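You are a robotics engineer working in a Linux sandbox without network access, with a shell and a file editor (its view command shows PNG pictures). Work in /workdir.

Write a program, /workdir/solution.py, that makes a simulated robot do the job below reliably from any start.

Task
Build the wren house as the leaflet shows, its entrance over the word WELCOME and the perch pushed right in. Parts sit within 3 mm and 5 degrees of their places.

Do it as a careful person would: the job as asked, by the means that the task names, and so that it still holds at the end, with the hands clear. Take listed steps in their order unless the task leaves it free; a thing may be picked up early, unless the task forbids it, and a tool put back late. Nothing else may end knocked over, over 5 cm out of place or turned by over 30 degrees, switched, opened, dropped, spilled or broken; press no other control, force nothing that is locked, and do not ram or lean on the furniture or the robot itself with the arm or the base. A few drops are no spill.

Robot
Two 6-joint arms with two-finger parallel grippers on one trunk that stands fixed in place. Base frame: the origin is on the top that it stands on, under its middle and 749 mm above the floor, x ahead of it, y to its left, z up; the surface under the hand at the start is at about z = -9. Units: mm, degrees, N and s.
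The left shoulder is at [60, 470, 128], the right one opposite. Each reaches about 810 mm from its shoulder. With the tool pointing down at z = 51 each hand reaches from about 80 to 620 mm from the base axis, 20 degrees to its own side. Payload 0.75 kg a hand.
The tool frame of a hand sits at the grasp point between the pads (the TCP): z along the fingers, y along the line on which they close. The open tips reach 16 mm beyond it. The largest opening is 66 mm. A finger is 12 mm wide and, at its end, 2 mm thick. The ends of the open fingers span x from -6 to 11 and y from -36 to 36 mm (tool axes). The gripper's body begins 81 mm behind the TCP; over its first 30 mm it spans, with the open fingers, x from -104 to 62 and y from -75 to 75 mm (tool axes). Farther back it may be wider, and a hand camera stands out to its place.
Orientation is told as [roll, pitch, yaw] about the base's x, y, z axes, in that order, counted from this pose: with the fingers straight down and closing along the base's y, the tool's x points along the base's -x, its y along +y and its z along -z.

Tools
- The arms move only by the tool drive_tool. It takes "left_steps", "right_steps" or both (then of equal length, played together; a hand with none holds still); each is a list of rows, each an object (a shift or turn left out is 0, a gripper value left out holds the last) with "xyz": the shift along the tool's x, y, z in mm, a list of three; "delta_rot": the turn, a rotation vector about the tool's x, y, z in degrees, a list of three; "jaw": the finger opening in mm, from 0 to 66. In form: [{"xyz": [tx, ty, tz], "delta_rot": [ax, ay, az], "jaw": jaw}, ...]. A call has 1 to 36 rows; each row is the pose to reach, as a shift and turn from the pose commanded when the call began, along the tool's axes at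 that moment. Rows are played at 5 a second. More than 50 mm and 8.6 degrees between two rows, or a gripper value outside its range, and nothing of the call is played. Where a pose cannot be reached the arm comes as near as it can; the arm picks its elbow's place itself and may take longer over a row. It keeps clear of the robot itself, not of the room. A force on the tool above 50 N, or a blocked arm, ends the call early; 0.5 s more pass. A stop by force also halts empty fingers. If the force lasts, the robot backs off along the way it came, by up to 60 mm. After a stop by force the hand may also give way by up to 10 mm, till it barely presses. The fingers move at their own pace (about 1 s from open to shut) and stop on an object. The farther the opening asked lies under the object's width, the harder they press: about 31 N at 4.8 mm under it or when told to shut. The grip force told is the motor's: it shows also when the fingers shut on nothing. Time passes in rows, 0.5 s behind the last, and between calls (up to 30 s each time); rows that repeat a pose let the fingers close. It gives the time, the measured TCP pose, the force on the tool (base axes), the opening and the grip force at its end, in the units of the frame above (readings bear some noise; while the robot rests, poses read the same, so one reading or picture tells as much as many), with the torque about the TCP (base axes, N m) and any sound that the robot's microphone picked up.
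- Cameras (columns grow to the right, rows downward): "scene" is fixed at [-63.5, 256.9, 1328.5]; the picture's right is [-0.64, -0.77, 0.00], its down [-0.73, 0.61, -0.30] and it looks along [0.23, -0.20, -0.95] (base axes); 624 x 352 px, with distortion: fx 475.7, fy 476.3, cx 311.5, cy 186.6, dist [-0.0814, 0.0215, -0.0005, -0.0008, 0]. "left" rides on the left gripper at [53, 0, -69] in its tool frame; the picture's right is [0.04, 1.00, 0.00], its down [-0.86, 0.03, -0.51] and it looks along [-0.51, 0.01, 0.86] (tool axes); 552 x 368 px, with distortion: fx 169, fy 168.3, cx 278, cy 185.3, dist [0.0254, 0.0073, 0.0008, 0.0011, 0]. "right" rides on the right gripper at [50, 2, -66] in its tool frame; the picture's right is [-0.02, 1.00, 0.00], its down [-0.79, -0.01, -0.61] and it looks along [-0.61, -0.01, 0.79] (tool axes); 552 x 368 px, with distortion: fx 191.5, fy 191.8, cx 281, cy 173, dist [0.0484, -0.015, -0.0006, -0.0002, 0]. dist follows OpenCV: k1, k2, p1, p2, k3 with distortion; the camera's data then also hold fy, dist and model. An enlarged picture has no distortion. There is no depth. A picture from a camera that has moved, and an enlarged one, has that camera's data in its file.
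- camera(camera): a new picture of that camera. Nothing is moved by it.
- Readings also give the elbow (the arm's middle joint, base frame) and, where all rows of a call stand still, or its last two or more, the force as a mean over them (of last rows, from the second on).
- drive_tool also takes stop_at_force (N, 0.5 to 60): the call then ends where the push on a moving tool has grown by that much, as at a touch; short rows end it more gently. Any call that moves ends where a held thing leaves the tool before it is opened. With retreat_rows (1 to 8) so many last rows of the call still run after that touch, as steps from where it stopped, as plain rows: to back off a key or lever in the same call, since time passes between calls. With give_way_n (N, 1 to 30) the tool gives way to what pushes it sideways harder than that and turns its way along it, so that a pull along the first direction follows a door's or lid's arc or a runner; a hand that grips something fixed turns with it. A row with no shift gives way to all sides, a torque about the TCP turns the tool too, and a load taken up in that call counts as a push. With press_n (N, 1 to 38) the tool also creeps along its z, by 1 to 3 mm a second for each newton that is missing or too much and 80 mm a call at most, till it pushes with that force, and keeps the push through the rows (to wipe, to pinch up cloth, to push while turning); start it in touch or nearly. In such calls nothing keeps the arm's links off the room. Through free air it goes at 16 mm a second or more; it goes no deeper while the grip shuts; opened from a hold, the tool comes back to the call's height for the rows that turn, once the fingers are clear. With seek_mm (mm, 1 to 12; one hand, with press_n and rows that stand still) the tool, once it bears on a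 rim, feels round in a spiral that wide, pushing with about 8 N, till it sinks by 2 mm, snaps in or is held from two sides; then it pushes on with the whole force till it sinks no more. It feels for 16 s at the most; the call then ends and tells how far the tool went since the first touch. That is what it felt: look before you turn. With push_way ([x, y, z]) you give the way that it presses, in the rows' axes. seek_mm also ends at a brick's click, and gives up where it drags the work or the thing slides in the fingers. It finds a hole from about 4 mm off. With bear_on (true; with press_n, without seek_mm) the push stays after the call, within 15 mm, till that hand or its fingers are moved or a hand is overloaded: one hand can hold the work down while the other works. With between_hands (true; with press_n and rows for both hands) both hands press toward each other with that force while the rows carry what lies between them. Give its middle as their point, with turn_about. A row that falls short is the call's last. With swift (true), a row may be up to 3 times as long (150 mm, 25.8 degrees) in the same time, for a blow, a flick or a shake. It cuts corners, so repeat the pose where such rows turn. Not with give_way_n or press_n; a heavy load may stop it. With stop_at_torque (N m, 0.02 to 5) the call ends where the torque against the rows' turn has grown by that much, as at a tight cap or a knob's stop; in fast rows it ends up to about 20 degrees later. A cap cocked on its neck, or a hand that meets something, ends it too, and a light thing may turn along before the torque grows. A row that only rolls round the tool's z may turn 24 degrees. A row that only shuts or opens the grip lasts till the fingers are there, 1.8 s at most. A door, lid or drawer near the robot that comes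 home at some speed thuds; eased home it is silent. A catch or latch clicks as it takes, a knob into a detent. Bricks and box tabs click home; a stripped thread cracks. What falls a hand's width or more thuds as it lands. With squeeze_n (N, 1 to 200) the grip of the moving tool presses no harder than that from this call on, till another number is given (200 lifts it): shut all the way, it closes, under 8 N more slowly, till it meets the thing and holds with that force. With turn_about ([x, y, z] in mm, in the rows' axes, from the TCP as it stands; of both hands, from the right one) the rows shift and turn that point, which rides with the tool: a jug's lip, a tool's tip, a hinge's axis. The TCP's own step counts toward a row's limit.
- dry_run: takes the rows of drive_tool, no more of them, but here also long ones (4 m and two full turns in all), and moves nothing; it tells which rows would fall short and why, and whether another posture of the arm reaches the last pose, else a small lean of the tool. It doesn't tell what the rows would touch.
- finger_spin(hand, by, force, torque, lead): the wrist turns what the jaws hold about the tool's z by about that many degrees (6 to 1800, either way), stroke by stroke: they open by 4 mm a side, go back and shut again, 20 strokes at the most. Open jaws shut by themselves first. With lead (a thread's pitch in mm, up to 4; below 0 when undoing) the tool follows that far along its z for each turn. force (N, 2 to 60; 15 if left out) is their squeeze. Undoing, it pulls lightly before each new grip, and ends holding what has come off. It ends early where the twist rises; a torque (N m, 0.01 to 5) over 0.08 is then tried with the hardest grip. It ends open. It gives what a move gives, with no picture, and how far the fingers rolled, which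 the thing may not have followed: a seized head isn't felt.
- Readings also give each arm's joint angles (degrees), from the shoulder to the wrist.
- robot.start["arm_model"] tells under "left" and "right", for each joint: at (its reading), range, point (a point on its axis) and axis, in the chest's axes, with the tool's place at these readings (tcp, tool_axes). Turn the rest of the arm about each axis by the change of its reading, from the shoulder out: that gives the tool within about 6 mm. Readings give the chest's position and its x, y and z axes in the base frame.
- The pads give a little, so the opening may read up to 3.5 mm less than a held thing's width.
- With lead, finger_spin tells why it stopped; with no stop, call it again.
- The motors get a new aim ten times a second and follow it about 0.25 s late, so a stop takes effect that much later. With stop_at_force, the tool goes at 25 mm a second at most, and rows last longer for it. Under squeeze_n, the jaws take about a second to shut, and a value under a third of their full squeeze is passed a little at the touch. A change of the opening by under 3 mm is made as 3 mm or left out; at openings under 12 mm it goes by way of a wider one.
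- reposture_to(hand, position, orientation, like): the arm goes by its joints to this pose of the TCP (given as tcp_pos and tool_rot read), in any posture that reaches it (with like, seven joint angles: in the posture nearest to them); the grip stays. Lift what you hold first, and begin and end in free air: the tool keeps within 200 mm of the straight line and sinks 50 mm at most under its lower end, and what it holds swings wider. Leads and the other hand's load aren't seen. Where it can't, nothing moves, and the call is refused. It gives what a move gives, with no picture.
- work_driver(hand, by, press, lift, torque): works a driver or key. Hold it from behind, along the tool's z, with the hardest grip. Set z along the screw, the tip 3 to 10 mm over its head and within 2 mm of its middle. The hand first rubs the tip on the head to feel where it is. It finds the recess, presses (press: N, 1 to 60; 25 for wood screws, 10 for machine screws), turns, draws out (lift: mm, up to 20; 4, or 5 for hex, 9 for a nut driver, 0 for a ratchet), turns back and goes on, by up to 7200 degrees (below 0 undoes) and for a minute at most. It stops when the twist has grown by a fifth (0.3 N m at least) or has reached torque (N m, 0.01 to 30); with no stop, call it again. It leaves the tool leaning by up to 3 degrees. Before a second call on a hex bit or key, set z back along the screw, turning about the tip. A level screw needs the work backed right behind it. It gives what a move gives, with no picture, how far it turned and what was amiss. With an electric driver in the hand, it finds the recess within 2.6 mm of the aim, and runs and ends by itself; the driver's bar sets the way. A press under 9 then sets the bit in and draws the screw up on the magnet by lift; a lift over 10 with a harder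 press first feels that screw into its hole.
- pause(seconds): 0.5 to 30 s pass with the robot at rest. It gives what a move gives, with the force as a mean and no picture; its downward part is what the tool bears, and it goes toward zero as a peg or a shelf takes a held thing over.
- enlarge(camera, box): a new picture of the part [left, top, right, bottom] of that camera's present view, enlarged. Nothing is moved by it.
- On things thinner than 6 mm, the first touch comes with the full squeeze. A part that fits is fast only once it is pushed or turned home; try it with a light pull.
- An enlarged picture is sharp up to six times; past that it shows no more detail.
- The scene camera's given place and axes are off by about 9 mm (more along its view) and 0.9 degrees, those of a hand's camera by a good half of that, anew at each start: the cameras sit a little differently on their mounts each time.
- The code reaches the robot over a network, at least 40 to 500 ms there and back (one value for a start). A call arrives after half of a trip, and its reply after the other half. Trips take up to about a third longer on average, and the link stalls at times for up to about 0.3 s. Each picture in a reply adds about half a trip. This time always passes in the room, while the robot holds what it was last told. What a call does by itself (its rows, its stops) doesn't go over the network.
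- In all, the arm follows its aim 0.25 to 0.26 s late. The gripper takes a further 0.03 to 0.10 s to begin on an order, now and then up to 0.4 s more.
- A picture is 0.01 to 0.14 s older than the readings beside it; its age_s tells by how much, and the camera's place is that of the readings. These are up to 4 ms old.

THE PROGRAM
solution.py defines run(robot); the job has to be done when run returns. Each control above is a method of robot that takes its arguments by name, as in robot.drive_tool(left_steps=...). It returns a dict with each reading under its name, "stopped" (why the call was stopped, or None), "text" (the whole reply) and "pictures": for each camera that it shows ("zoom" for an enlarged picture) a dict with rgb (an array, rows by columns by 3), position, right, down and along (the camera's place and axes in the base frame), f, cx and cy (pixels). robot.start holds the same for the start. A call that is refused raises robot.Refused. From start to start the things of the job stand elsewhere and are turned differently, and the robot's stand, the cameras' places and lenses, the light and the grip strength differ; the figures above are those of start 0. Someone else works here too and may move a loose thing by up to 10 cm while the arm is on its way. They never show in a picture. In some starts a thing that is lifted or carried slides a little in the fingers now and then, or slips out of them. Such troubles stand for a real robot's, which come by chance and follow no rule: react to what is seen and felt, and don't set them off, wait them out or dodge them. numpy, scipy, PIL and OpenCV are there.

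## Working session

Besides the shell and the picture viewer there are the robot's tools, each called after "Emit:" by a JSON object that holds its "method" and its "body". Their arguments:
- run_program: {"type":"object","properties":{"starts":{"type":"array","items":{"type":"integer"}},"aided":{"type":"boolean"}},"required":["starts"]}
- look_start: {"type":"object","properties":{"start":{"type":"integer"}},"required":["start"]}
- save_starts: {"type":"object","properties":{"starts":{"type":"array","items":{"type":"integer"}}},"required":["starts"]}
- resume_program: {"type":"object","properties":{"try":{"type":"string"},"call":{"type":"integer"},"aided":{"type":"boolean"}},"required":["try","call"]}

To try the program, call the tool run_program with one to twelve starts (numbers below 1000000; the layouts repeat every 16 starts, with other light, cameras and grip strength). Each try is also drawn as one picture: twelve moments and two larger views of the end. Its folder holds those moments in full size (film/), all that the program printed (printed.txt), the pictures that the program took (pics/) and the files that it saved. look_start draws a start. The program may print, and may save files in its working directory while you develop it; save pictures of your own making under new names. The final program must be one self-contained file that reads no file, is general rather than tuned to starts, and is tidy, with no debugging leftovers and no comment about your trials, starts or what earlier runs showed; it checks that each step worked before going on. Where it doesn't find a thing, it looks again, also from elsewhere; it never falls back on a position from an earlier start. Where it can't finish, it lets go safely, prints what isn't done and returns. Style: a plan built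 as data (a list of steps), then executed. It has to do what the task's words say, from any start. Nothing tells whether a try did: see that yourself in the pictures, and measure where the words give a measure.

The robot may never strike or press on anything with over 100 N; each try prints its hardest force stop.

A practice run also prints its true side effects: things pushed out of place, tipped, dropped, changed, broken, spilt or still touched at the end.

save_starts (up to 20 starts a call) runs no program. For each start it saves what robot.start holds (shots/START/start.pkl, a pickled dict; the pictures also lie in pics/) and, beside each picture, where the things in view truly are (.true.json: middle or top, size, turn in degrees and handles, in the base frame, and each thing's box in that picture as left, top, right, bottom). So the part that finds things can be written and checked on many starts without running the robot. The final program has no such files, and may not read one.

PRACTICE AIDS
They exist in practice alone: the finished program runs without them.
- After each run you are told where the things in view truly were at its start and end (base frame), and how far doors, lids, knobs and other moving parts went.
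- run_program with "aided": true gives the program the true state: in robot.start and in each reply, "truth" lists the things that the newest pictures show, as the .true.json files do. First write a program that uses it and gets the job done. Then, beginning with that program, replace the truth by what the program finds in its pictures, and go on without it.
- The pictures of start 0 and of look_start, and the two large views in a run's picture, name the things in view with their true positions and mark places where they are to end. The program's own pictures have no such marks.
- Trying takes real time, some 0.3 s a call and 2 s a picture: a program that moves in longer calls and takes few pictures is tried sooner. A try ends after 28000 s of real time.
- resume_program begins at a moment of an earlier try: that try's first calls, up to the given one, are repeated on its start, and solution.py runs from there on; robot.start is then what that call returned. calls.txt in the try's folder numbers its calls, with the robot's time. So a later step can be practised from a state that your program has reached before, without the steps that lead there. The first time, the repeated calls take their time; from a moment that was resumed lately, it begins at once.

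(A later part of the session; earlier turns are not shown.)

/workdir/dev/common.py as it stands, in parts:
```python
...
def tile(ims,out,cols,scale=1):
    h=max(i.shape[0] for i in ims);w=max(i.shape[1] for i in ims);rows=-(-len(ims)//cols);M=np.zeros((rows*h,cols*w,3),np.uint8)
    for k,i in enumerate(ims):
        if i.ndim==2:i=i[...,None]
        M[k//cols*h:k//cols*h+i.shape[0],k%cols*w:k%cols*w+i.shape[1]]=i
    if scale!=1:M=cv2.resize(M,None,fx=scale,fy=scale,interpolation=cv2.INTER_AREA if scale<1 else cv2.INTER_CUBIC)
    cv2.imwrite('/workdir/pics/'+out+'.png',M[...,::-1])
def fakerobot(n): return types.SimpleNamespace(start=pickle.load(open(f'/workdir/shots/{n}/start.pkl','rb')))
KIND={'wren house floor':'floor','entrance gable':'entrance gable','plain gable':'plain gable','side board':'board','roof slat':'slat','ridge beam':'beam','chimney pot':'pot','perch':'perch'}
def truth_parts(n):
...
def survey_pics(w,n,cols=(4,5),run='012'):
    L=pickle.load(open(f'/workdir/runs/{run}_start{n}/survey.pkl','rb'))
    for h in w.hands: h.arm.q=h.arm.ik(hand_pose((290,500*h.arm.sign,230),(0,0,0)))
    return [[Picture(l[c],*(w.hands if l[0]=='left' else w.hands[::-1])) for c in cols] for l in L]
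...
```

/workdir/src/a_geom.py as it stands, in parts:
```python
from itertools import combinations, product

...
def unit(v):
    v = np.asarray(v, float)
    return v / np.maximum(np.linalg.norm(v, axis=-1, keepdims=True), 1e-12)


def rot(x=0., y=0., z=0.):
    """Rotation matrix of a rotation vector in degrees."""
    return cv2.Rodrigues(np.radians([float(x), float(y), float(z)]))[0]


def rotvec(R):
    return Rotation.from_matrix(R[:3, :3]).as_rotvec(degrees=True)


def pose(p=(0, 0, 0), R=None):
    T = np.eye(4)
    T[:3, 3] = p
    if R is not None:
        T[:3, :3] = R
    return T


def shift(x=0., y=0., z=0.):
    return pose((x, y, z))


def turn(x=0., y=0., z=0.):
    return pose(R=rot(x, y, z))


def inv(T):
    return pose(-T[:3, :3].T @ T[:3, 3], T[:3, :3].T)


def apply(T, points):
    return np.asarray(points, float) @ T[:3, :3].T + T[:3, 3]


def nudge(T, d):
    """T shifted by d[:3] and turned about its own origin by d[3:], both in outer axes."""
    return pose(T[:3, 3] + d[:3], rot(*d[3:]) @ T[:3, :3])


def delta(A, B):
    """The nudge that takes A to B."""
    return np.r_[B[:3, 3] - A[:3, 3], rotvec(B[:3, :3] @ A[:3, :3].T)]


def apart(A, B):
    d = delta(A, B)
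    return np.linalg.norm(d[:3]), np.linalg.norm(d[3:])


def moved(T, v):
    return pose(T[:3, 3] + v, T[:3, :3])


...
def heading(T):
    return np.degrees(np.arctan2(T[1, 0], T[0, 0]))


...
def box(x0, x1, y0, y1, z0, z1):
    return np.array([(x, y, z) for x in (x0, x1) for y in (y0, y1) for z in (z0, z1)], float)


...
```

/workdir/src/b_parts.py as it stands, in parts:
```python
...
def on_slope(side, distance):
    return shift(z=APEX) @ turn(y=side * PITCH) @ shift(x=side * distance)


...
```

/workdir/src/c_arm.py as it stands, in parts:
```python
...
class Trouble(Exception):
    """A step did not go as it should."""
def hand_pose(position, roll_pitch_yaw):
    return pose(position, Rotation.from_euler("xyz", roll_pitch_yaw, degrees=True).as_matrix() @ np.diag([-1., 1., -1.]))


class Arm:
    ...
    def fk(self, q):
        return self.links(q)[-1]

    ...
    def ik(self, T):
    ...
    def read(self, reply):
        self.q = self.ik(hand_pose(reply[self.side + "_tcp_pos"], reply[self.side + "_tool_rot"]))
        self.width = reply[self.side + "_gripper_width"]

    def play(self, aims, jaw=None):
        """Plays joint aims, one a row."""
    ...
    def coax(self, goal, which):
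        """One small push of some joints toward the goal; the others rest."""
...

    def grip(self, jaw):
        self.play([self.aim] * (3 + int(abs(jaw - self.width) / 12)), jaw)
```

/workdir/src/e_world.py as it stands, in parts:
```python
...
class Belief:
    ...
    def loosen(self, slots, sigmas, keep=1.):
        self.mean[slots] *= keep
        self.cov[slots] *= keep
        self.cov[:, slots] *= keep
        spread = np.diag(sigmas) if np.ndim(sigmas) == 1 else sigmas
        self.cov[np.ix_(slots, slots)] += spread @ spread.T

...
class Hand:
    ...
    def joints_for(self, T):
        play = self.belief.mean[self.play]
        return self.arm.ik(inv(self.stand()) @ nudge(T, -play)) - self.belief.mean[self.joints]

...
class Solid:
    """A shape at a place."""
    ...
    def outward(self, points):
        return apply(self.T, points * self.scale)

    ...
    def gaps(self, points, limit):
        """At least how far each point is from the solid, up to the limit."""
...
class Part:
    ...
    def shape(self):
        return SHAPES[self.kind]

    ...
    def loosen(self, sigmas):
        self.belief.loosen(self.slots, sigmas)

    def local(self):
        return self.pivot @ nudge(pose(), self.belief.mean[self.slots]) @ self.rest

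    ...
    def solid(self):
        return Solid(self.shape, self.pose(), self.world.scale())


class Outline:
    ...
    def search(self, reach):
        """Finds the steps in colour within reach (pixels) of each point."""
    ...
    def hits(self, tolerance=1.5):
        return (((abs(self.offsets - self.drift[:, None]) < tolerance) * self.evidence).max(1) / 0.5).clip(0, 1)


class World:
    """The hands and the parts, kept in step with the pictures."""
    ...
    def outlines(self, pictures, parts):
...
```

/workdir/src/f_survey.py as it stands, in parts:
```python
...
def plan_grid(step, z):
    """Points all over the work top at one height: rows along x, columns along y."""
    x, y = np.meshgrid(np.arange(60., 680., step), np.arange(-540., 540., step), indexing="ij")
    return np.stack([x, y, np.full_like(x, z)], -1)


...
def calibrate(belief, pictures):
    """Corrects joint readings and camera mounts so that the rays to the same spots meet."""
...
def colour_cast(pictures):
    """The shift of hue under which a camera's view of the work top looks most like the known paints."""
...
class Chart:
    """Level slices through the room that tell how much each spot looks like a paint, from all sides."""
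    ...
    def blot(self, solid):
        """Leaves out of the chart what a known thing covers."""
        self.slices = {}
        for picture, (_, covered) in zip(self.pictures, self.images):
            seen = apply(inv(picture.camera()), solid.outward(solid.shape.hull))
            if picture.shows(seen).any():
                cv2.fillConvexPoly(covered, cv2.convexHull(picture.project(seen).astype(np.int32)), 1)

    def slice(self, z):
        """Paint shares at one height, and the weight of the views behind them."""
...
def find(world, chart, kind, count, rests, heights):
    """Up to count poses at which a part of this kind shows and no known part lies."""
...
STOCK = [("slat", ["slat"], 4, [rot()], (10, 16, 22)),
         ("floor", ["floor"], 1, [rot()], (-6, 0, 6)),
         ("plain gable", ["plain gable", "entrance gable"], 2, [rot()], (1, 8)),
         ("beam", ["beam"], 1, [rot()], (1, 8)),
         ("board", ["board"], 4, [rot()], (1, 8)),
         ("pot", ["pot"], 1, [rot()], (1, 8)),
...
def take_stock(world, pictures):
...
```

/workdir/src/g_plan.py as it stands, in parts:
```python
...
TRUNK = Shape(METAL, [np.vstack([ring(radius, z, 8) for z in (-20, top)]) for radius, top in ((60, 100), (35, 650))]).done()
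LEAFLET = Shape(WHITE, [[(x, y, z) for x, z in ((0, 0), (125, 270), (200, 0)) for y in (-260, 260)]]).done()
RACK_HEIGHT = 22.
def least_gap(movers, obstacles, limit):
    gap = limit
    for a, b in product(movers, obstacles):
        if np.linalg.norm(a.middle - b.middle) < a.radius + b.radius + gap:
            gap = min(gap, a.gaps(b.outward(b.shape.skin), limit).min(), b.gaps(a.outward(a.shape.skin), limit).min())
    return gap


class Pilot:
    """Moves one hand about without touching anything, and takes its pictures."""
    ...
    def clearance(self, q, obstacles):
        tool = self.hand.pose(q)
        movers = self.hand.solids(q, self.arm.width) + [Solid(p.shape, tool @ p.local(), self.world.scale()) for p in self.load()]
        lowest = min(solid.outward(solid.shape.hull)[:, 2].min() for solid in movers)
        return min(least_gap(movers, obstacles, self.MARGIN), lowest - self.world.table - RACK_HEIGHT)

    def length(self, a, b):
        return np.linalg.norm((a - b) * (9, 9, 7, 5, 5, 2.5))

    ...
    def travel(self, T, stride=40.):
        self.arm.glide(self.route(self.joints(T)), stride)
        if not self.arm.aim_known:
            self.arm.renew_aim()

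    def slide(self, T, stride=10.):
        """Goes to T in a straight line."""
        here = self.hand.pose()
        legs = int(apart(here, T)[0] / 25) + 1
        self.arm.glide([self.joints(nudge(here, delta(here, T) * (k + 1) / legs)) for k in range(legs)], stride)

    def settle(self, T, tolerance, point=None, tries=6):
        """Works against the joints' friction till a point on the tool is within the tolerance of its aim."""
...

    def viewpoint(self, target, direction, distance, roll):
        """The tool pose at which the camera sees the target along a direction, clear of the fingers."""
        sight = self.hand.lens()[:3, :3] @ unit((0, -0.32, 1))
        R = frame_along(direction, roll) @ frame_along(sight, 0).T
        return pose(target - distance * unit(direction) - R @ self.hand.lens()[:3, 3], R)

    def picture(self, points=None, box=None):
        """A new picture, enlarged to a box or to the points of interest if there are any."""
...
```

```bash
cd /workdir && cat > src/h_job.py <<'E'


# ---------------------------------------------------------------- the plan

# Where a part ends (in the floor's frame), which way along its own z it goes in, the points of it that go in
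# first, the gates that they pass (mm before home, sideways offset) and how far short of home it is let go.
Seat = namedtuple("Seat", "kind place sense lips gates short", defaults=(-1, [(0, 0, 0)], [(PEG_HEIGHT, 0)], 0))
Step = namedtuple("Step", "title action seat")


def gable_seat(kind, end):
    return Seat(kind, shift(y=MIDDLE + end * HALF_SPAN) @ turn(z=90 + 90 * end), lips=[(-30, 0, 0), (30, 0, 0)])


def board_seat(side, height):
    return Seat("board", shift(54 * side, MIDDLE, height) @ turn(z=-90 * side), lips=[(-51, 0, 0), (51, 0, 0)],
                gates=[(94 - height, 1.), (86.4 - height, -0.3)])


def slat_seat(side, distance, short):
    return Seat("slat", shift(y=MIDDLE) @ on_slope(side, distance), lips=[(0, -HALF_SPAN, 0), (0, HALF_SPAN, 0)], short=short)


PLAN = [
    Step("find the parts", "survey", None),
    Step("lay the floor within reach of both hands", "lay_floor", None),
    Step("plain gable onto the back pegs", "fit", gable_seat("plain gable", 1)),
    Step("entrance gable onto the pegs over WELCOME", "fit", gable_seat("entrance gable", -1)),
    Step("first lower side board", "fit", board_seat(1, 0)),
    Step("second lower side board", "fit", board_seat(-1, 0)),
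    Step("first upper side board", "fit", board_seat(-1, 40)),
    Step("second upper side board", "fit", board_seat(1, 40)),
    Step("ridge beam", "fit", Seat("beam", shift(0, MIDDLE, 107) @ turn(z=90), lips=[(-56.5, 0, 5), (56.5, 0, 5)], gates=[(10.9, 0)])),
    Step("first lower roof slat", "fit", slat_seat(1, LOWER_PEG, 0)),
    Step("second lower roof slat", "fit", slat_seat(-1, LOWER_PEG, 0)),
    Step("first upper roof slat", "fit", slat_seat(-1, UPPER_PEG, 6)),
    Step("second upper roof slat", "fit", slat_seat(1, UPPER_PEG, 6)),
    Step("chimney pot", "fit", Seat("pot", shift(0, MIDDLE, 137))),
    Step("perch, pushed right in", "fit", Seat("perch", shift(0, MIDDLE - HALF_SPAN - 8, PERCH_HEIGHT) @ turn(x=-90), 1,
                                               [(0, 0, TENON)], [(TENON, 0)])),
]

# How a part is held: spots for the fingertips, the axes across and into it, its thickness there, the tool's
# leans (best first), and the turns about its middle that leave it the same.
Hold = namedtuple("Hold", "spots across down thickness leans twins")
LEANS, HALF_TURNS = (0, 10, -10, 20, -20, 30, -30, 40, -40), [rot(), rot(z=180), rot(x=180), rot(y=180)]
ANY_TURN = [rot(z=angle) for angle in range(0, 360, 30)]
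GABLE_HOLD = Hold([(0, 0, 98)], (0, 1, 0), (0, 0, -1), 16, LEANS, [rot()])
HOLDS = {"plain gable": GABLE_HOLD, "entrance gable": GABLE_HOLD,
         "board": Hold([(x, 0, 26) for x in (0, 9, -9, 18, -18)], (0, 1, 0), (0, 0, -1), 10, LEANS, HALF_TURNS),
         "beam": Hold([(0, 0, 16)], (0, 1, 0), (0, 0, -1), 14, LEANS, HALF_TURNS[:2]),
         "slat": Hold([(0, y, 3) for y in (0, 12, -12)], (1, 0, 0), (0, 0, -1), 40, LEANS, HALF_TURNS),
         "pot": Hold([(0, 0, 16)], (0, 1, 0), (0, 0, -1), 23, LEANS, ANY_TURN),
         "perch": Hold([(0, 1, -26)], (1, 0, 0), (0, 1, 0), 12, (45, -45, 35, -35, 55, -55), ANY_TURN)}
Grasp = namedtuple("Grasp", "cost pilot part twin grip jaw seat_twin")

# Views of the first survey for the left hand: the spot looked at, the slant of the view and the roll about it.
SURVEY = [((300, 250), (0.3, -0.1), 20), ((420, 260), (0, -0.35), 90), ((430, 260), (-0.25, 0), 165),
          ((290, 260), (-0.3, -0.2), 130), ((430, 260), (0.5, 0), -10), ((370, 260), (0, 0.35), -85),
          ((230, 60), (0.1, -0.3), -20), ((380, 0), (0.45, -0.3), 30), ((370, 0), (0, -0.45), 100)]
SURVEY_BOX = (138, 20, 414, 204)

UP = np.array([0., 0., 1.])
NUDGED = np.array([1., 1., 0.05, 0.02, 0.02, 0.6])          # how a thing on the work top may have moved
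GRIPPED = np.array([1.5, 0.7, 1.5, 1.5, 3., 1.5])           # how well a part's place in the fingers is known
SEATED = np.array([0.3, 0.3, 0.3, 0.3, 0.3, 0.3])           # the play of a part in its seat


class Builder:
    """Carries out the steps of the plan."""

    def __init__(self, robot):
        self.world = World(robot)
        self.left, self.right = self.pilots = [Pilot(self.world, hand) for hand in self.world.hands]
        self.floor, self.free_ground, self.fitted = None, None, {}

    def other(self, pilot):
        return self.right if pilot is self.left else self.left

    def sized(self, T):
        return pose(T[:3, 3] * self.world.scale(), T[:3, :3])

    def twins(self, kind):
        middle = SHAPES[kind].middle * self.world.scale()
        return [pose(middle, R) @ pose(-middle) for R in HOLDS[kind].twins]

    # ---- finding things

    def park(self, pilot):
        pilot.travel(hand_pose((290, 500 * pilot.arm.sign, 230), (0, 0, 0)))

    def tour(self):
        pictures = []
        self.park(self.right)
        for pilot in self.pilots:
            mirror = np.array([1, pilot.arm.sign, 1])
            for spot, slant, roll in SURVEY:
                pilot.travel(pilot.viewpoint(mirror * (*spot, 20), mirror * (*slant, -1), 300, roll * pilot.arm.sign))
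                pictures += [pilot.picture(), pilot.picture(box=SURVEY_BOX)]
            self.park(pilot)
        return pictures

    def survey(self, _):
        world, pictures = self.world, self.tour()
        if not world.parts:
            calibrate(world.belief, pictures[::2])
            for hand in world.hands:
                hand.cast = colour_cast([picture for picture in pictures[::2] if picture.hand is hand])
        take_stock(world, pictures)
        missing = Counter(["floor"] + [step.seat.kind for step in PLAN if step.seat]) - Counter(p.kind for p in world.parts)
        if missing:
            raise Trouble("not found: " + ", ".join(missing))
        self.floor = next(part for part in world.parts if part.kind == "floor")
        world.table = self.floor.pose()[2, 3] - FLOOR_THICKNESS * world.scale()
        chart = Chart(pictures)
        world.fixtures += leaflet(chart, self.floor.pose()[:3, 3], world.table)
        self.free_ground = free_ground(chart, self.floor.solid(), world.table)

    def look(self, pilots, points, loose=()):
        """Takes a picture with each pilot and updates the belief; loose pairs parts with how far they may be off."""
        pictures = [pilot.picture(points) for pilot in pilots]
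        for part, sigmas in loose:
            part.loosen(sigmas)
        return defaultdict(float, self.world.see(pictures, [part for part, _ in loose]))

    def station(self, pilot, target, directions, distances, avoid=()):
        """Brings a camera to the first of these views that it can take with room to spare."""
        obstacles = pilot.obstacles() + list(avoid)
        for direction, distance in product(directions, distances):
            poses = [pilot.viewpoint(target, direction, distance, roll) for roll in range(0, 360, 20)]
            for T in sorted(poses, key=lambda T: pilot.length(pilot.arm.q, pilot.hand.joints_for(T))):
                q = pilot.hand.joints_for(T)
                if pilot.arm.room(q) > 4 and pilot.clearance(q, obstacles) >= pilot.MARGIN:
                    return pilot.travel(T)
        raise Trouble(f"the {pilot.arm.side} hand finds no place to look from")

    def look_round(self, pilot, spot, slants, distance):
        pictures = []
        for slant in slants:
            with suppress(Trouble):
                self.station(pilot, spot, [(*slant, -1)], (distance, distance + 50))
                pictures += [pilot.picture(), pilot.picture(box=SURVEY_BOX)]
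        return pictures

    def refind(self, part):
        """Looks for a part that isn't where it was believed: first nearby, then everywhere."""
        world, spot = self.world, np.r_[part.solid().middle[:2], 20]
        pilot = self.left if spot[1] > 0 else self.right
        _, _, _, rests, heights = next(row for row in STOCK if part.kind in row[1])
        pictures = self.look_round(pilot, spot, [(0.35, 0), (0, 0.35), (-0.35, 0), (0, -0.35)], 290)
        for everywhere in (False, True):
            pictures += self.tour() if everywhere else []
            found = pictures and find_again(world, pictures, part, rests, heights)
            if found:
                return
        raise Trouble(f"the {part.kind} is lost")

    # ---- taking things

    def grips(self, kind):
        hold = HOLDS[kind]
        for (k, spot), lean, flip in product(enumerate(hold.spots), hold.leans, (1, -1)):
            across = flip * np.array(hold.across)
            tips = self.sized(pose(spot, np.c_[np.cross(across, hold.down), across, hold.down]))
            yield 0.1 * abs(abs(lean) - hold.leans[0]) + 0.8 * ((k + 1) // 2), tips @ turn(y=lean) @ pose(-FINGERTIP)

    def awkwardness(self, pilot, tools, jaw, obstacles):
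        """A price for joints near their limits and for tight places, at these tool poses."""
        joints = [pilot.hand.joints_for(T) for T in tools]
        room = min(map(pilot.arm.room, joints))
        if room < 0:
            return np.inf
        solids = [pilot.hand.solids(q, jaw) for q in joints]
        fingers = min(least_gap(s[:2], obstacles, 2.5) for s in solids)
        body = min(least_gap(s[2:], obstacles, 8.) for s in solids)
        body = min([body] + [s[2].outward(PALM.hull)[:, 2].min() - self.world.table - RACK_HEIGHT for s in solids])
        return 0.25 * max(16 - room, 0) + 3 * (2.5 - fingers) + 0.15 * (8 - body) ** 2

    def grasps(self, pilot, parts, seat):
        thickness, goal = HOLDS[seat.kind].thickness * self.world.scale(), self.floor.pose() @ self.sized(seat.place)
        backs = (seat.short + 1, seat.gates[0][0] / 2 + seat.short, seat.gates[0][0] + 25)
        house = pilot.obstacles(other_arm=False)
        around = {part: pilot.obstacles([part], other_arm=False) for part in parts}
        best = np.inf
        for cost, grip in sorted(self.grips(seat.kind), key=lambda g: g[0]):
            if cost > best:
                return
            fitting, seat_twin = min(((self.awkwardness(pilot, [goal @ shift(z=-seat.sense * back) @ twin @ grip for back in backs],
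                                                        thickness + 8, house) + 10 * (1 + (goal @ twin @ grip)[2, 2]), twin)
                                      for twin in self.twins(seat.kind) if (goal @ twin @ grip)[2, 2] < 0), key=lambda f: f[0])
            for part, twin, spare in product(parts, self.twins(seat.kind), (20, 12, 7)):
                tool = part.pose() @ twin @ grip
                if abs(tool[2, 1]) < 0.25 and tool[2, 2] < -0.5 and cost + fitting + 20 / spare < best:
                    taking = self.awkwardness(pilot, [moved(tool, UP * up) for up in (0, 25, 60)], thickness + spare, around[part])
                    total = cost + fitting + taking + 20 / spare
                    best = min(best, total)
                    yield Grasp(total, pilot, part, twin, grip, thickness + spare, seat_twin)

    def choose(self, seat):
        parts = [part for part in self.world.parts if part.kind == seat.kind and part.bearer is None]
        grasps = [grasp for pilot in self.pilots for grasp in self.grasps(pilot, parts, seat) if grasp.cost < 40]
        if not grasps:
            raise Trouble(f"no hand can take the {seat.kind} to its place")
        return min(grasps, key=lambda grasp: grasp.cost)

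    def take(self, pilot, part, grip, jaw, thickness):
        """Shuts a hand on a part, having seen at each stage that it is still there."""
        for up in (55, 25, 0):
            if up == 55:
                pilot.travel(moved(part.pose() @ grip, UP * up))
                pilot.arm.grip(max(jaw, 40))
            else:
                pilot.slide(moved(part.pose() @ grip, UP * up))
            pilot.settle(moved(part.pose() @ grip, UP * up), 0.8 + up / 30)
            if self.look([pilot], part.solid().outward(part.shape.hull), [(part, NUDGED)])[part] < 0.4:
                pilot.slide(moved(pilot.hand.pose(), UP * (60 - up)))
                self.refind(part)
                raise Trouble(f"the {part.kind} had been moved")
            if up == 55:
                pilot.arm.grip(jaw)
        pilot.settle(part.pose() @ grip, 0.8)
        pilot.arm.relax()
        pilot.arm.grip(0)
        if not -4 < pilot.arm.width - thickness < 2.5:
            pilot.arm.grip(jaw)
            pilot.slide(moved(pilot.hand.pose(), UP * 60))
            self.refind(part)
            raise Trouble(f"the fingers missed the {part.kind}")
        held = inv(pilot.hand.pose()) @ part.pose()
        error = delta(pose(FINGERTIP), held @ grip @ pose(FINGERTIP)) * (1, 0, 1, 0, 1, 0)
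        part.put(pilot.hand, nudge(pose(FINGERTIP), error) @ pose(-FINGERTIP) @ inv(grip), GRIPPED, pose(FINGERTIP))

    # ---- the floor

    def floor_site(self):
        def cost(T):
            cells = ((apply(T, self.floor.shape.skin * self.world.scale()) - origin)[:, :2] / Chart.STEP).astype(int)
            room = min(self.free_ground[cells[:, 0], cells[:, 1]].min(), 20)
            return 0.15 * abs(T[0, 3] - 245) + 0.1 * abs(T[1, 3]) + 0.2 * abs(heading(T)) - room

        origin, z = plan_grid(Chart.STEP, 0)[0, 0], self.world.table + FLOOR_THICKNESS * self.world.scale()
        return min((pose((x, y, z), rot(z=angle)) for x in range(225, 340, 10) for y in range(-90, 91, 5)
                    for angle in range(-9, 10, 3)), key=cost)

    def peg_grasps(self, site):
        for pilot, (x, y), flip in product(self.pilots, FLOOR_PEGS, (1, -1)):
            across = flip * unit((x, y, 0))
            grip = self.sized(pose((x, y, 1.5), np.c_[np.cross(across, -UP), across, -UP])) @ pose(-FINGERTIP)
            tools = [moved(T @ grip, UP * up) for T in (self.floor.pose(), site) for up in (0, 60)]
            cost = self.awkwardness(pilot, tools, 24, pilot.obstacles([self.floor], other_arm=False)) + 0.2 * np.hypot(x, y)
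            cost += pilot.length(pilot.hand.joints_for(tools[0]), pilot.hand.joints_for(tools[2])) / 200
            yield Grasp(cost, pilot, self.floor, pose(), grip, 24, pose())

    def lay_floor(self, _):
        floor, site = self.floor, self.floor_site()
        grasp = min(self.peg_grasps(site), key=lambda grasp: grasp.cost)
        pilot, watcher = grasp.pilot, self.other(grasp.pilot)
        self.station(watcher, site[:3, 3], [(0, -watcher.arm.sign, -0.8)], (330, 380))
        self.take(pilot, floor, grasp.grip, grasp.jaw, 2 * PEG_RADIUS)
        pilot.slide(moved(pilot.hand.pose(), UP * 40))
        self.look(self.pilots, floor.solid().outward(floor.shape.hull), [(floor, GRIPPED)])
        pilot.travel(moved(site @ inv(floor.local()), UP * 35), 20)
        self.look(self.pilots, floor.solid().outward(floor.shape.hull), [(floor, GRIPPED)])
        pilot.slide(site @ inv(floor.local()), 6)
        pilot.settle(site @ inv(floor.local()), 1.5, tries=2)
        pilot.arm.relax()
        pilot.arm.grip(grasp.jaw)
        floor.put(None, site, RESTING)
        pilot.slide(moved(pilot.hand.pose(), UP * 60))
        shown = self.look(self.pilots, floor.solid().outward(floor.shape.hull), [(floor, NUDGED)])[floor]
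        if shown < 0.4:
            self.refind(floor)
        if (np.array(apart(floor.pose(), site)) > (15, 8)).any():
            raise Trouble("the floor didn't come to lie where it should")

    # ---- fitting parts

    def goal(self, seat, back=0., aside=0.):
        return self.floor.pose() @ self.sized(seat.place @ shift(z=-seat.sense * back)) @ shift(y=aside)

    def lips(self, part, seat):
        """Where the points that go in first are against home, in the seat's axes; z counts backward."""
        points = np.array(seat.lips) * self.world.scale()
        return (apply(inv(self.goal(seat)) @ part.pose(), points) - points) * (1, 1, -seat.sense)

    def watch(self, part, seat, slip=0.3, shove=1.):
        points = np.vstack([part.solid().outward(part.shape.hull),
                            apply(self.goal(seat, seat.gates[0][0]), np.array(seat.lips)[:, None] + box(-25, 25, -25, 25, -20, 20)).reshape(-1, 3)])
        return self.look(self.pilots, points, [(self.floor, NUDGED * shove), (part, GRIPPED * slip)])

    def line_up(self, pilot, part, seat, goal):
        """Trims the wrist till a turn of one big joint alone brings the part to the goal; gives that joint and the aim."""
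        arm, lips, way = pilot.arm, np.array(seat.lips) * self.world.scale(), seat.sense * goal[:3, 2]
        middle, span = lips.mean(0), np.linalg.norm(lips[0] - lips.mean(0))

        def miss(q):
            T = pilot.hand.pose(q) @ part.local()
            return np.r_[apply(goal, middle) - apply(T, middle), span * np.radians(delta(T, goal)[3:] @ way)]

        J = np.transpose([(miss(arm.q) - miss(arm.q + 0.01 * one)) * 100 for one in np.eye(6)])
        driver = np.argmax(abs(unit(J[:3, :3].T) @ way))
        used = np.r_[driver, 3, 4, 5]
        solve = np.linalg.solve(J[:, used].T @ J[:, used] + 0.01 * np.eye(4), J[:, used].T)
        for tries in range(12):
            q = arm.q.copy()
            for _ in range(2):
                q[used] += solve @ miss(q)
            trim = J * (q - arm.q) * (np.arange(6) > 2)
            if np.linalg.norm(trim.sum(1)) < 0.25 + 0.02 * tries:
                break
            arm.coax(q, np.linalg.norm(trim, axis=0) > 0.14)
        return driver, q, J[:3, driver]

    def enter(self, pilot, part, seat, back, aside):
        """Gets the part a little way through a gate, and tells whether it went."""
        arm, scale = pilot.arm, self.world.scale()
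        for _ in range(3):
            before = arm.q
            driver, q, motion = self.line_up(pilot, part, seat, self.goal(seat, back, aside))
            if pilot.length(before, arm.q) < 1.5:
                break
            self.watch(part, seat, 0.1, 0.1)
        rate = motion @ self.goal(seat)[:3, 2] * seat.sense
        q[driver] += min(4., 1.2 * abs(rate) / np.sqrt(motion @ motion - rate ** 2)) / rate
        for _ in range(2):
            if (q - arm.q)[driver] * rate > 1:
                arm.coax(q, np.arange(6) == driver)
        for tries in range(3):
            if tries or abs(rate) < 0.93 * np.linalg.norm(motion):
                pilot.press(self.goal(seat, back - 5 - tries, aside) @ inv(part.local()), self.goal(seat)[:3, :3], 1.5 * tries)
            self.watch(part, seat)
            if self.lips(part, seat)[:, 2].max() < back * scale - 2:
                return True
        return False

    def insert(self, pilot, part, seat):
        back, aside = seat.gates[0]
        lip = apply(part.local(), np.mean(seat.lips, 0) * self.world.scale())
        for hover, slip in ((10, 1.), (3.5, 0.3)):
            shown = self.watch(part, seat, slip)
            if shown[part] < 0.35:
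                raise Trouble(f"the {part.kind} doesn't show in the hand")
            tool = self.goal(seat, back + hover, aside) @ inv(part.local())
            pilot.slide(tool, 5)
            pilot.settle(tool, 1.2, lip)
        self.watch(part, seat, 0.1, 0.1)
        if not all(self.enter(pilot, part, seat, *gate) for gate in seat.gates):
            return False
        for tries in range(4):
            pilot.press(self.goal(seat, seat.short - 1.5 - 3 * tries) @ inv(part.local()), self.goal(seat)[:3, :3], tries)
            self.watch(part, seat, 0.5, 2.)
            if self.lips(part, seat)[:, 2].max() < seat.short * 1.2 + 1:
                return True
        return False

    def fit(self, seat):
        grasp = self.choose(seat)
        pilot, part, watcher = grasp.pilot, grasp.part, self.other(grasp.pilot)
        thickness, back = HOLDS[seat.kind].thickness * self.world.scale(), seat.gates[0][0]
        tools = [self.goal(seat, b) @ grasp.seat_twin @ grasp.grip for b in (0, back + 25)]
        self.take(pilot, part, grasp.twin @ grasp.grip, grasp.jaw, thickness)
        part.put(pilot.hand, part.local() @ grasp.twin @ inv(grasp.seat_twin), GRIPPED, pose(FINGERTIP))
        pilot.slide(moved(pilot.hand.pose(), UP * 45))
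        spot = apply(self.goal(seat, back), np.mean(seat.lips, 0))
        side = np.sign(seat.place[0, 3] + 0.1)
        slants = (1.8, 2.5, 1.3) if seat.kind == "perch" else (0.25, 0, -0.25)
        directions = [self.floor.pose()[:3, :3] @ (-side * s, -watcher.arm.sign, -0.5) for s in slants]
        if seat.kind == "perch":
            directions = [self.floor.pose()[:3, :3] @ (x, y, z) for z in (-0.8, -1.3, -2) for y in (0.4, 0.2, 0) for x in (1, -1)]
        self.station(watcher, spot, directions, (230, 270, 320), [s for T in tools for s in pilot.hand.solids(pilot.joints(T), 40)])
        pilot.travel(self.goal(seat, back + 22) @ inv(part.local()), 30)
        for _ in range(3):
            if self.insert(pilot, part, seat):
                break
            pilot.slide(self.goal(seat, back + 12) @ inv(part.local()))
        else:
            raise Trouble(f"the {part.kind} won't go in")
        pilot.arm.relax()
        pilot.arm.grip(thickness + 7)
        part.put(self.floor, self.sized(seat.place), SEATED, self.sized(seat.place))
        pilot.slide(moved(pilot.hand.pose(), -seat.sense * self.goal(seat)[:3, 2] * (back + 30)))
        self.watch(part, seat, 0.7)
        self.fitted[part] = seat
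        if abs(self.lips(part, seat)).max() > 2:
            print("not home", self.lips(part, seat))


def run(robot):
    builder = Builder(robot)
E
cat >> src/f_survey.py <<'E'


def find_again(world, pictures, part, rests, heights):
    world.parts.remove(part)
    chart = Chart(pictures)
    for known in world.parts:
        chart.blot(known.solid())
    solids = find(world, chart, part.kind, 1, rests, heights)
    world.parts.append(part)
    if solids:
        part.put(None, solids[0].T, RESTING, pose(solids[0].middle))
        world.see(pictures)
    return bool(solids)


def free_ground(chart, floor, table):
    """For each cell of the chart, how far it is from anything but the work top and the house's floor."""
    grid = plan_grid(chart.STEP, table + 10)
    free = (chart.slice(table + 10)[0][..., WOOD] < 0.45) & (chart.slice(table + 10)[0][..., TABLE] > 0.25)
    free |= floor.gaps(grid.reshape(-1, 3), 12).reshape(free.shape) < 10
    free = cv2.morphologyEx(free.astype(np.uint8), cv2.MORPH_CLOSE, np.ones((3, 3)))
    return chart.STEP * (cv2.distanceTransform(free, cv2.DIST_L2, 5) - cv2.distanceTransform(1 - free, cv2.DIST_L2, 5))


def leaflet(chart, floor, table):
    """The leaflet, found by the line behind the house's floor at which white begins."""
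    grid = plan_grid(chart.STEP, table)
    white = cv2.blur(np.ascontiguousarray(chart.slice(table)[0][..., WHITE]), (31, 11))
    rise = (np.roll(white, -6, 0) - np.roll(white, 6, 0)) * (grid[..., 0] > floor[0] + 60)
    columns = [abs(grid[0, :, 1] - floor[1] - y).argmin() for y in (-60, 60)]
    a, b = (grid[rise[:, j].argmax(), j] for j in columns)
    angle = np.clip(np.degrees((a[0] - b[0]) / 120), -12, 12)
    return [Solid(LEAFLET, pose((a + b) / 2, rot(z=angle)))] if rise[:, columns].max(0).min() > 0.25 else []
E
python3 - <<'E'
s=open('/workdir/src/a_geom.py').read()
s=s.replace("from itertools","from collections import Counter, defaultdict, namedtuple\nfrom contextlib import suppress\nfrom itertools")
open('/workdir/src/a_geom.py','w').write(s)
s=open('/workdir/src/c_arm.py').read()
s=s.replace('''    def grip(''','''    def relax(self):
        self.coax(self.q, np.zeros(6, bool))

    def grip(''')
open('/workdir/src/c_arm.py','w').write(s)
s=open('/workdir/src/g_plan.py').read()
s=s.replace('''    def viewpoint(''','''    def press(self, T, axes, stir):
        """Goes for T although something may be in the way, then stirs by that many mm across the axes' z."""
        self.slide(T, 5)
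        if stir:
            aim, angles = self.arm.fk(self.arm.aim), np.linspace(0, 4 * np.pi, 17)[1:]
            offsets = np.c_[np.cos(angles), np.sin(angles)] * np.minimum(1, 2 * np.sin(angles / 4))[:, None] @ axes[:, :2].T
            self.arm.play([self.arm.ik(moved(aim, (stir + 1.2) * offset)) for offset in offsets])

    def viewpoint(''').replace("for y in (-260, 260)","for y in (-230, 230)")
open('/workdir/src/g_plan.py','w').write(s)
E
cat > dev/hook.py <<'E'


# ======== development hook ========
import pickle,time,io,os,traceback,sys
cv2.setNumThreads(1)
np.set_printoptions(suppress=True,linewidth=200,precision=1)
class Dev: calls=0;t=0;b=None;seat=None;n=0;step=0;log=None;save=True
def note(*a): print(f'{Dev.calls}|{Dev.t:.0f}s',*a,file=Dev.log,flush=True)
class Rec:
    def __init__(s,robot):
        s.r=robot;s.start=robot.start;s.Refused=robot.Refused;s.f=open('rec.pkl','wb');pickle.dump(dict(robot.start),s.f)
    def __getattr__(s,name):
        def call(**kw):
            Dev.calls+=1;r=getattr(s.r,name)(**kw);Dev.t=r.get('t',Dev.t);pickle.dump((name,kw,dict(r)),s.f);s.f.flush()
            if r.get('stopped'): note('STOPPED',r['stopped'])
            for l in r['text'].splitlines():
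                if 'sound' in l.lower() or 'heard' in l.lower(): note('SOUND',l[:150])
            return r
        return call
def named():
    d={'c'+k:v for k,v in globals().items() if isinstance(v,type) and v.__module__==Builder.__module__}
    d.update({'s'+k:v for k,v in SHAPES.items()},TR=TRUNK,LE=LEAFLET);d.update({'p%d'%k:s.seat for k,s in enumerate(PLAN) if s.seat});return d
def dump(b,f):
    ids={id(v):k for k,v in named().items()};ids[id(b.world.robot)]='robot'
    p=pickle.Pickler(open(f,'wb'));p.persistent_id=lambda o:ids.get(id(o));p.dump((b,Dev.calls,Dev.n))
def load(f,robot):
    d=named();d['robot']=robot;u=pickle.Unpickler(open(f,'rb'));u.persistent_load=lambda k:d[k];return u.load()
def draw_over(w,pic):
    im=pic.rgb.copy()
    for o in w.outlines([pic],w.parts):
        o.search(3)
        for u,h in zip(o.uv,o.hits()): cv2.circle(im,tuple(np.round(u*16).astype(int)),9,(0,255,255) if h>.5 else (255,0,255),-1,cv2.LINE_AA,4)
    return cv2.resize(im,(552,372))
def wrap_method(cls,name,after):
    f=getattr(cls,name,None)
    if f is None: return
    def g(*a,**k):
        r=f(*a,**k);after(r,*a,**k);return r
    setattr(cls,name,g)
def after_see(r,w,pictures,loose=(),*a,**k):
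    Dev.n+=1;s=' '.join(f'{p.kind[:5]}={r.get(p,0):.2f}' for p in loose)
    for p in loose:
        if p.bearer is not None and Dev.seat and p.kind==Dev.seat.kind:
            s+=' lips '+' '.join(map(str,Dev.b.lips(p,Dev.seat)))+' ang '+str(rotvec(inv(Dev.b.goal(Dev.seat))@p.pose()))+' d'+str(w.belief.mean[p.slots])
        else: s+=' @'+str(np.r_[p.pose()[:3,3],heading(p.pose())])
    note('see',Dev.n,' '.join(s.split()).replace('[ ','['))
    if len(pictures)<=2 and Dev.save:
        im=np.hstack([draw_over(w,p) for p in pictures]);cv2.putText(im,str(Dev.n),(4,16),0,.55,(255,255,0),2)
        cv2.imwrite(f'v{Dev.n:03d}.jpg',im[...,::-1],[1,92])
wrap_method(World,'see',after_see)
wrap_method(Builder,'choose',lambda g,b,*a:note('grasp',g.pilot.arm.side,round(g.cost,1),'jaw',round(g.jaw),'tip',apply(g.grip,FINGERTIP),'z',g.grip[:3,2],'q',g.pilot.hand.joints_for(b.goal(Dev.seat)@g.seat_twin@g.grip).round()))
wrap_method(Arm,'grip',lambda r,a,j:j==0 and note('grip',a.width))
wrap_method(Builder,'enter',lambda r,*a:note('enter',r))
def run(robot):
    Dev.log=open('log.txt','w');robot=Rec(robot);first=0;t0=time.time()
    if RESUME:
        first=RESUME[1];b,Dev.calls,Dev.n=load(f'/workdir/runs/{RESUME[0]}/state{first}.pkl',robot)
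    else: b=Builder(robot)
    Dev.b=b
    for k,step in list(enumerate(PLAN))[first:LAST]:
        Dev.seat=step.seat;dump(b,f'state{k}.pkl');note('STEP',k,step.title,f'real {time.time()-t0:.0f} cpu {time.process_time():.0f}')
        for tries in range(3):
            try: getattr(b,step.action)(step.seat);break
            except Trouble as e:
                note('TROUBLE',e);print('step',k,e)
                if any(p.load() for p in b.pilots): return
            except Exception: note(traceback.format_exc());print(traceback.format_exc()[-600:]);return
        else: return
    dump(b,f'state{k+1}.pkl');note('END')
E
cat > build.sh <<'E'
#!/bin/bash
# usage: build.sh [last_step] [run_dir step]   |  build.sh final
cd /workdir
if [ "$1" = final ]; then cat src/*.py > solution.py; exit; fi
R=None; [ -n "$2" ] && R="('$2',$3)" && grep "STEP $3 \|END" runs/$2/log.txt | head -1
{ cat src/*.py; echo "LAST=${1:-99};RESUME=$R"; cat dev/hook.py; } > solution.py
python3 -c "import ast;ast.parse(open('solution.py').read())"
E
chmod +x build.sh; ./build.sh 4
cat > dev/t_plan.py <<'E'
from common import *
def job(n):
    t=time.time();b=Builder(fakerobot(n));w=b.world;V=sum(survey_pics(w,n),[]);b.tour=lambda:V;b.survey(None)
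    site=b.floor_site();g=min(b.peg_grasps(site),key=lambda g:g.cost)
    out=f'{n} site {site[:2,3]} {heading(site):.0f} leaf {[f.T[:2,3].round() for f in w.fixtures[1:]]} {g.pilot.arm.side[0]}{g.cost:.0f} |'
    b.floor.put(None,site,RESTING);t=time.time()
    for st in PLAN[2:]:
        try: g=b.choose(st.seat)
        except Trouble: out+=' FAIL';continue
        lean=np.degrees(np.arccos(np.clip(g.grip[:3,2]@HOLDS[st.seat.kind].down,-1,1)))
        out+=f' {g.pilot.arm.side[0]}{g.cost:.0f}/{lean:.0f}';g.part.put(b.floor,b.sized(st.seat.place),SEATED)
    return out+f' {time.time()-t:.0f}s',np.clip(b.free_ground*4+100,0,255).astype(np.uint8)[::-1,::-1]
from multiprocessing import Pool
R=Pool(2).map(job,range(12))
for r in R:print(r[0])
tile([r[1] for r in R],'a',4,.7)
E
cd dev && python3 t_plan.py
```

```text
0 site [245. -10.] 0 leaf [array([496., -75.])] r11 | l3/0 l2/10 l11/0 l11/0 l1/0 l1/0 r1/0 r5/20 r9/30 r15/20 r12/10 r1/0 r5/35 11s
1 site [245.   0.] 0 leaf [array([525., -30.])] r11 | l1/0 l2/10 l11/0 l11/0 l2/0 l1/0 r1/0 r5/20 r9/30 r15/20 r14/10 r2/10 r5/35 10s
2 site [245. -30.] 0 leaf [array([514., -58.])] r11 | l1/0 l6/30 l12/0 l11/0 l1/0 l2/10 r1/0 r5/10 r7/30 r12/10 r11/10 r1/0 r5/35 9s
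3 site [245.  10.] 0 leaf [array([489.,   5.])] l11 | l1/0 l1/0 l12/10 l12/10 l1/0 l1/0 r2/0 r6/20 r10/30 r17/20 r15/20 r2/10 r5/35 12s
4 site [245.   0.] 0 leaf [array([532.,  15.])] r12 | l1/0 l1/0 l8/0 l8/0 l1/0 l1/0 r1/0 r5/20 r8/30 r13/10 r11/10 r1/0 r7/35 11s
5 site [245.  -5.] 0 leaf [array([540., -78.])] r12 | l1/0 l2/0 l8/0 l8/0 l1/0 l1/0 r1/0 r5/20 r7/30 r14/20 r11/10 r1/0 r5/35 10s
6 site [245.   0.] 0 leaf [array([530.,  12.])] l13 | l1/0 l2/10 l9/0 l9/0 l1/0 l1/0 r1/0 r5/20 r9/30 r15/20 r14/10 r2/10 r7/35 11s
7 site [245. -20.] 0 leaf [array([548., -48.])] r11 | l1/0 l7/20 l10/10 l10/10 l1/0 l1/0 r1/0 r5/20 r7/30 r16/20 r14/10 r1/0 FAIL 11s
8 site [245.   0.] 0 leaf [array([544., -12.])] l12 | l1/0 l1/0 l7/0 l8/0 l1/0 l1/0 r1/0 r5/20 r7/30 r14/20 r12/10 r2/0 r5/35 12s
9 site [245.  15.] 0 leaf [array([481.,  45.])] l11 | l1/0 l1/0 l9/10 l9/10 l1/0 l1/0 r2/10 r7/30 r10/40 r19/20 r16/20 r2/10 r7/35 14s
10 site [245.  35.] 0 leaf [array([498.,  12.])] r11 | l1/0 l1/0 l9/0 l9/0 l1/0 l1/0 r2/10 r7/30 r10/40 r17/0 r15/20 r3/10 r5/35 11s
11 site [245.   0.] 0 leaf [array([521.,  20.])] l12 | l1/0 l2/0 l10/0 l9/0 l1/0 l1/0 r1/0 r5/20 r8/30 r15/20 r13/10 r2/0 r5/35 11s
```

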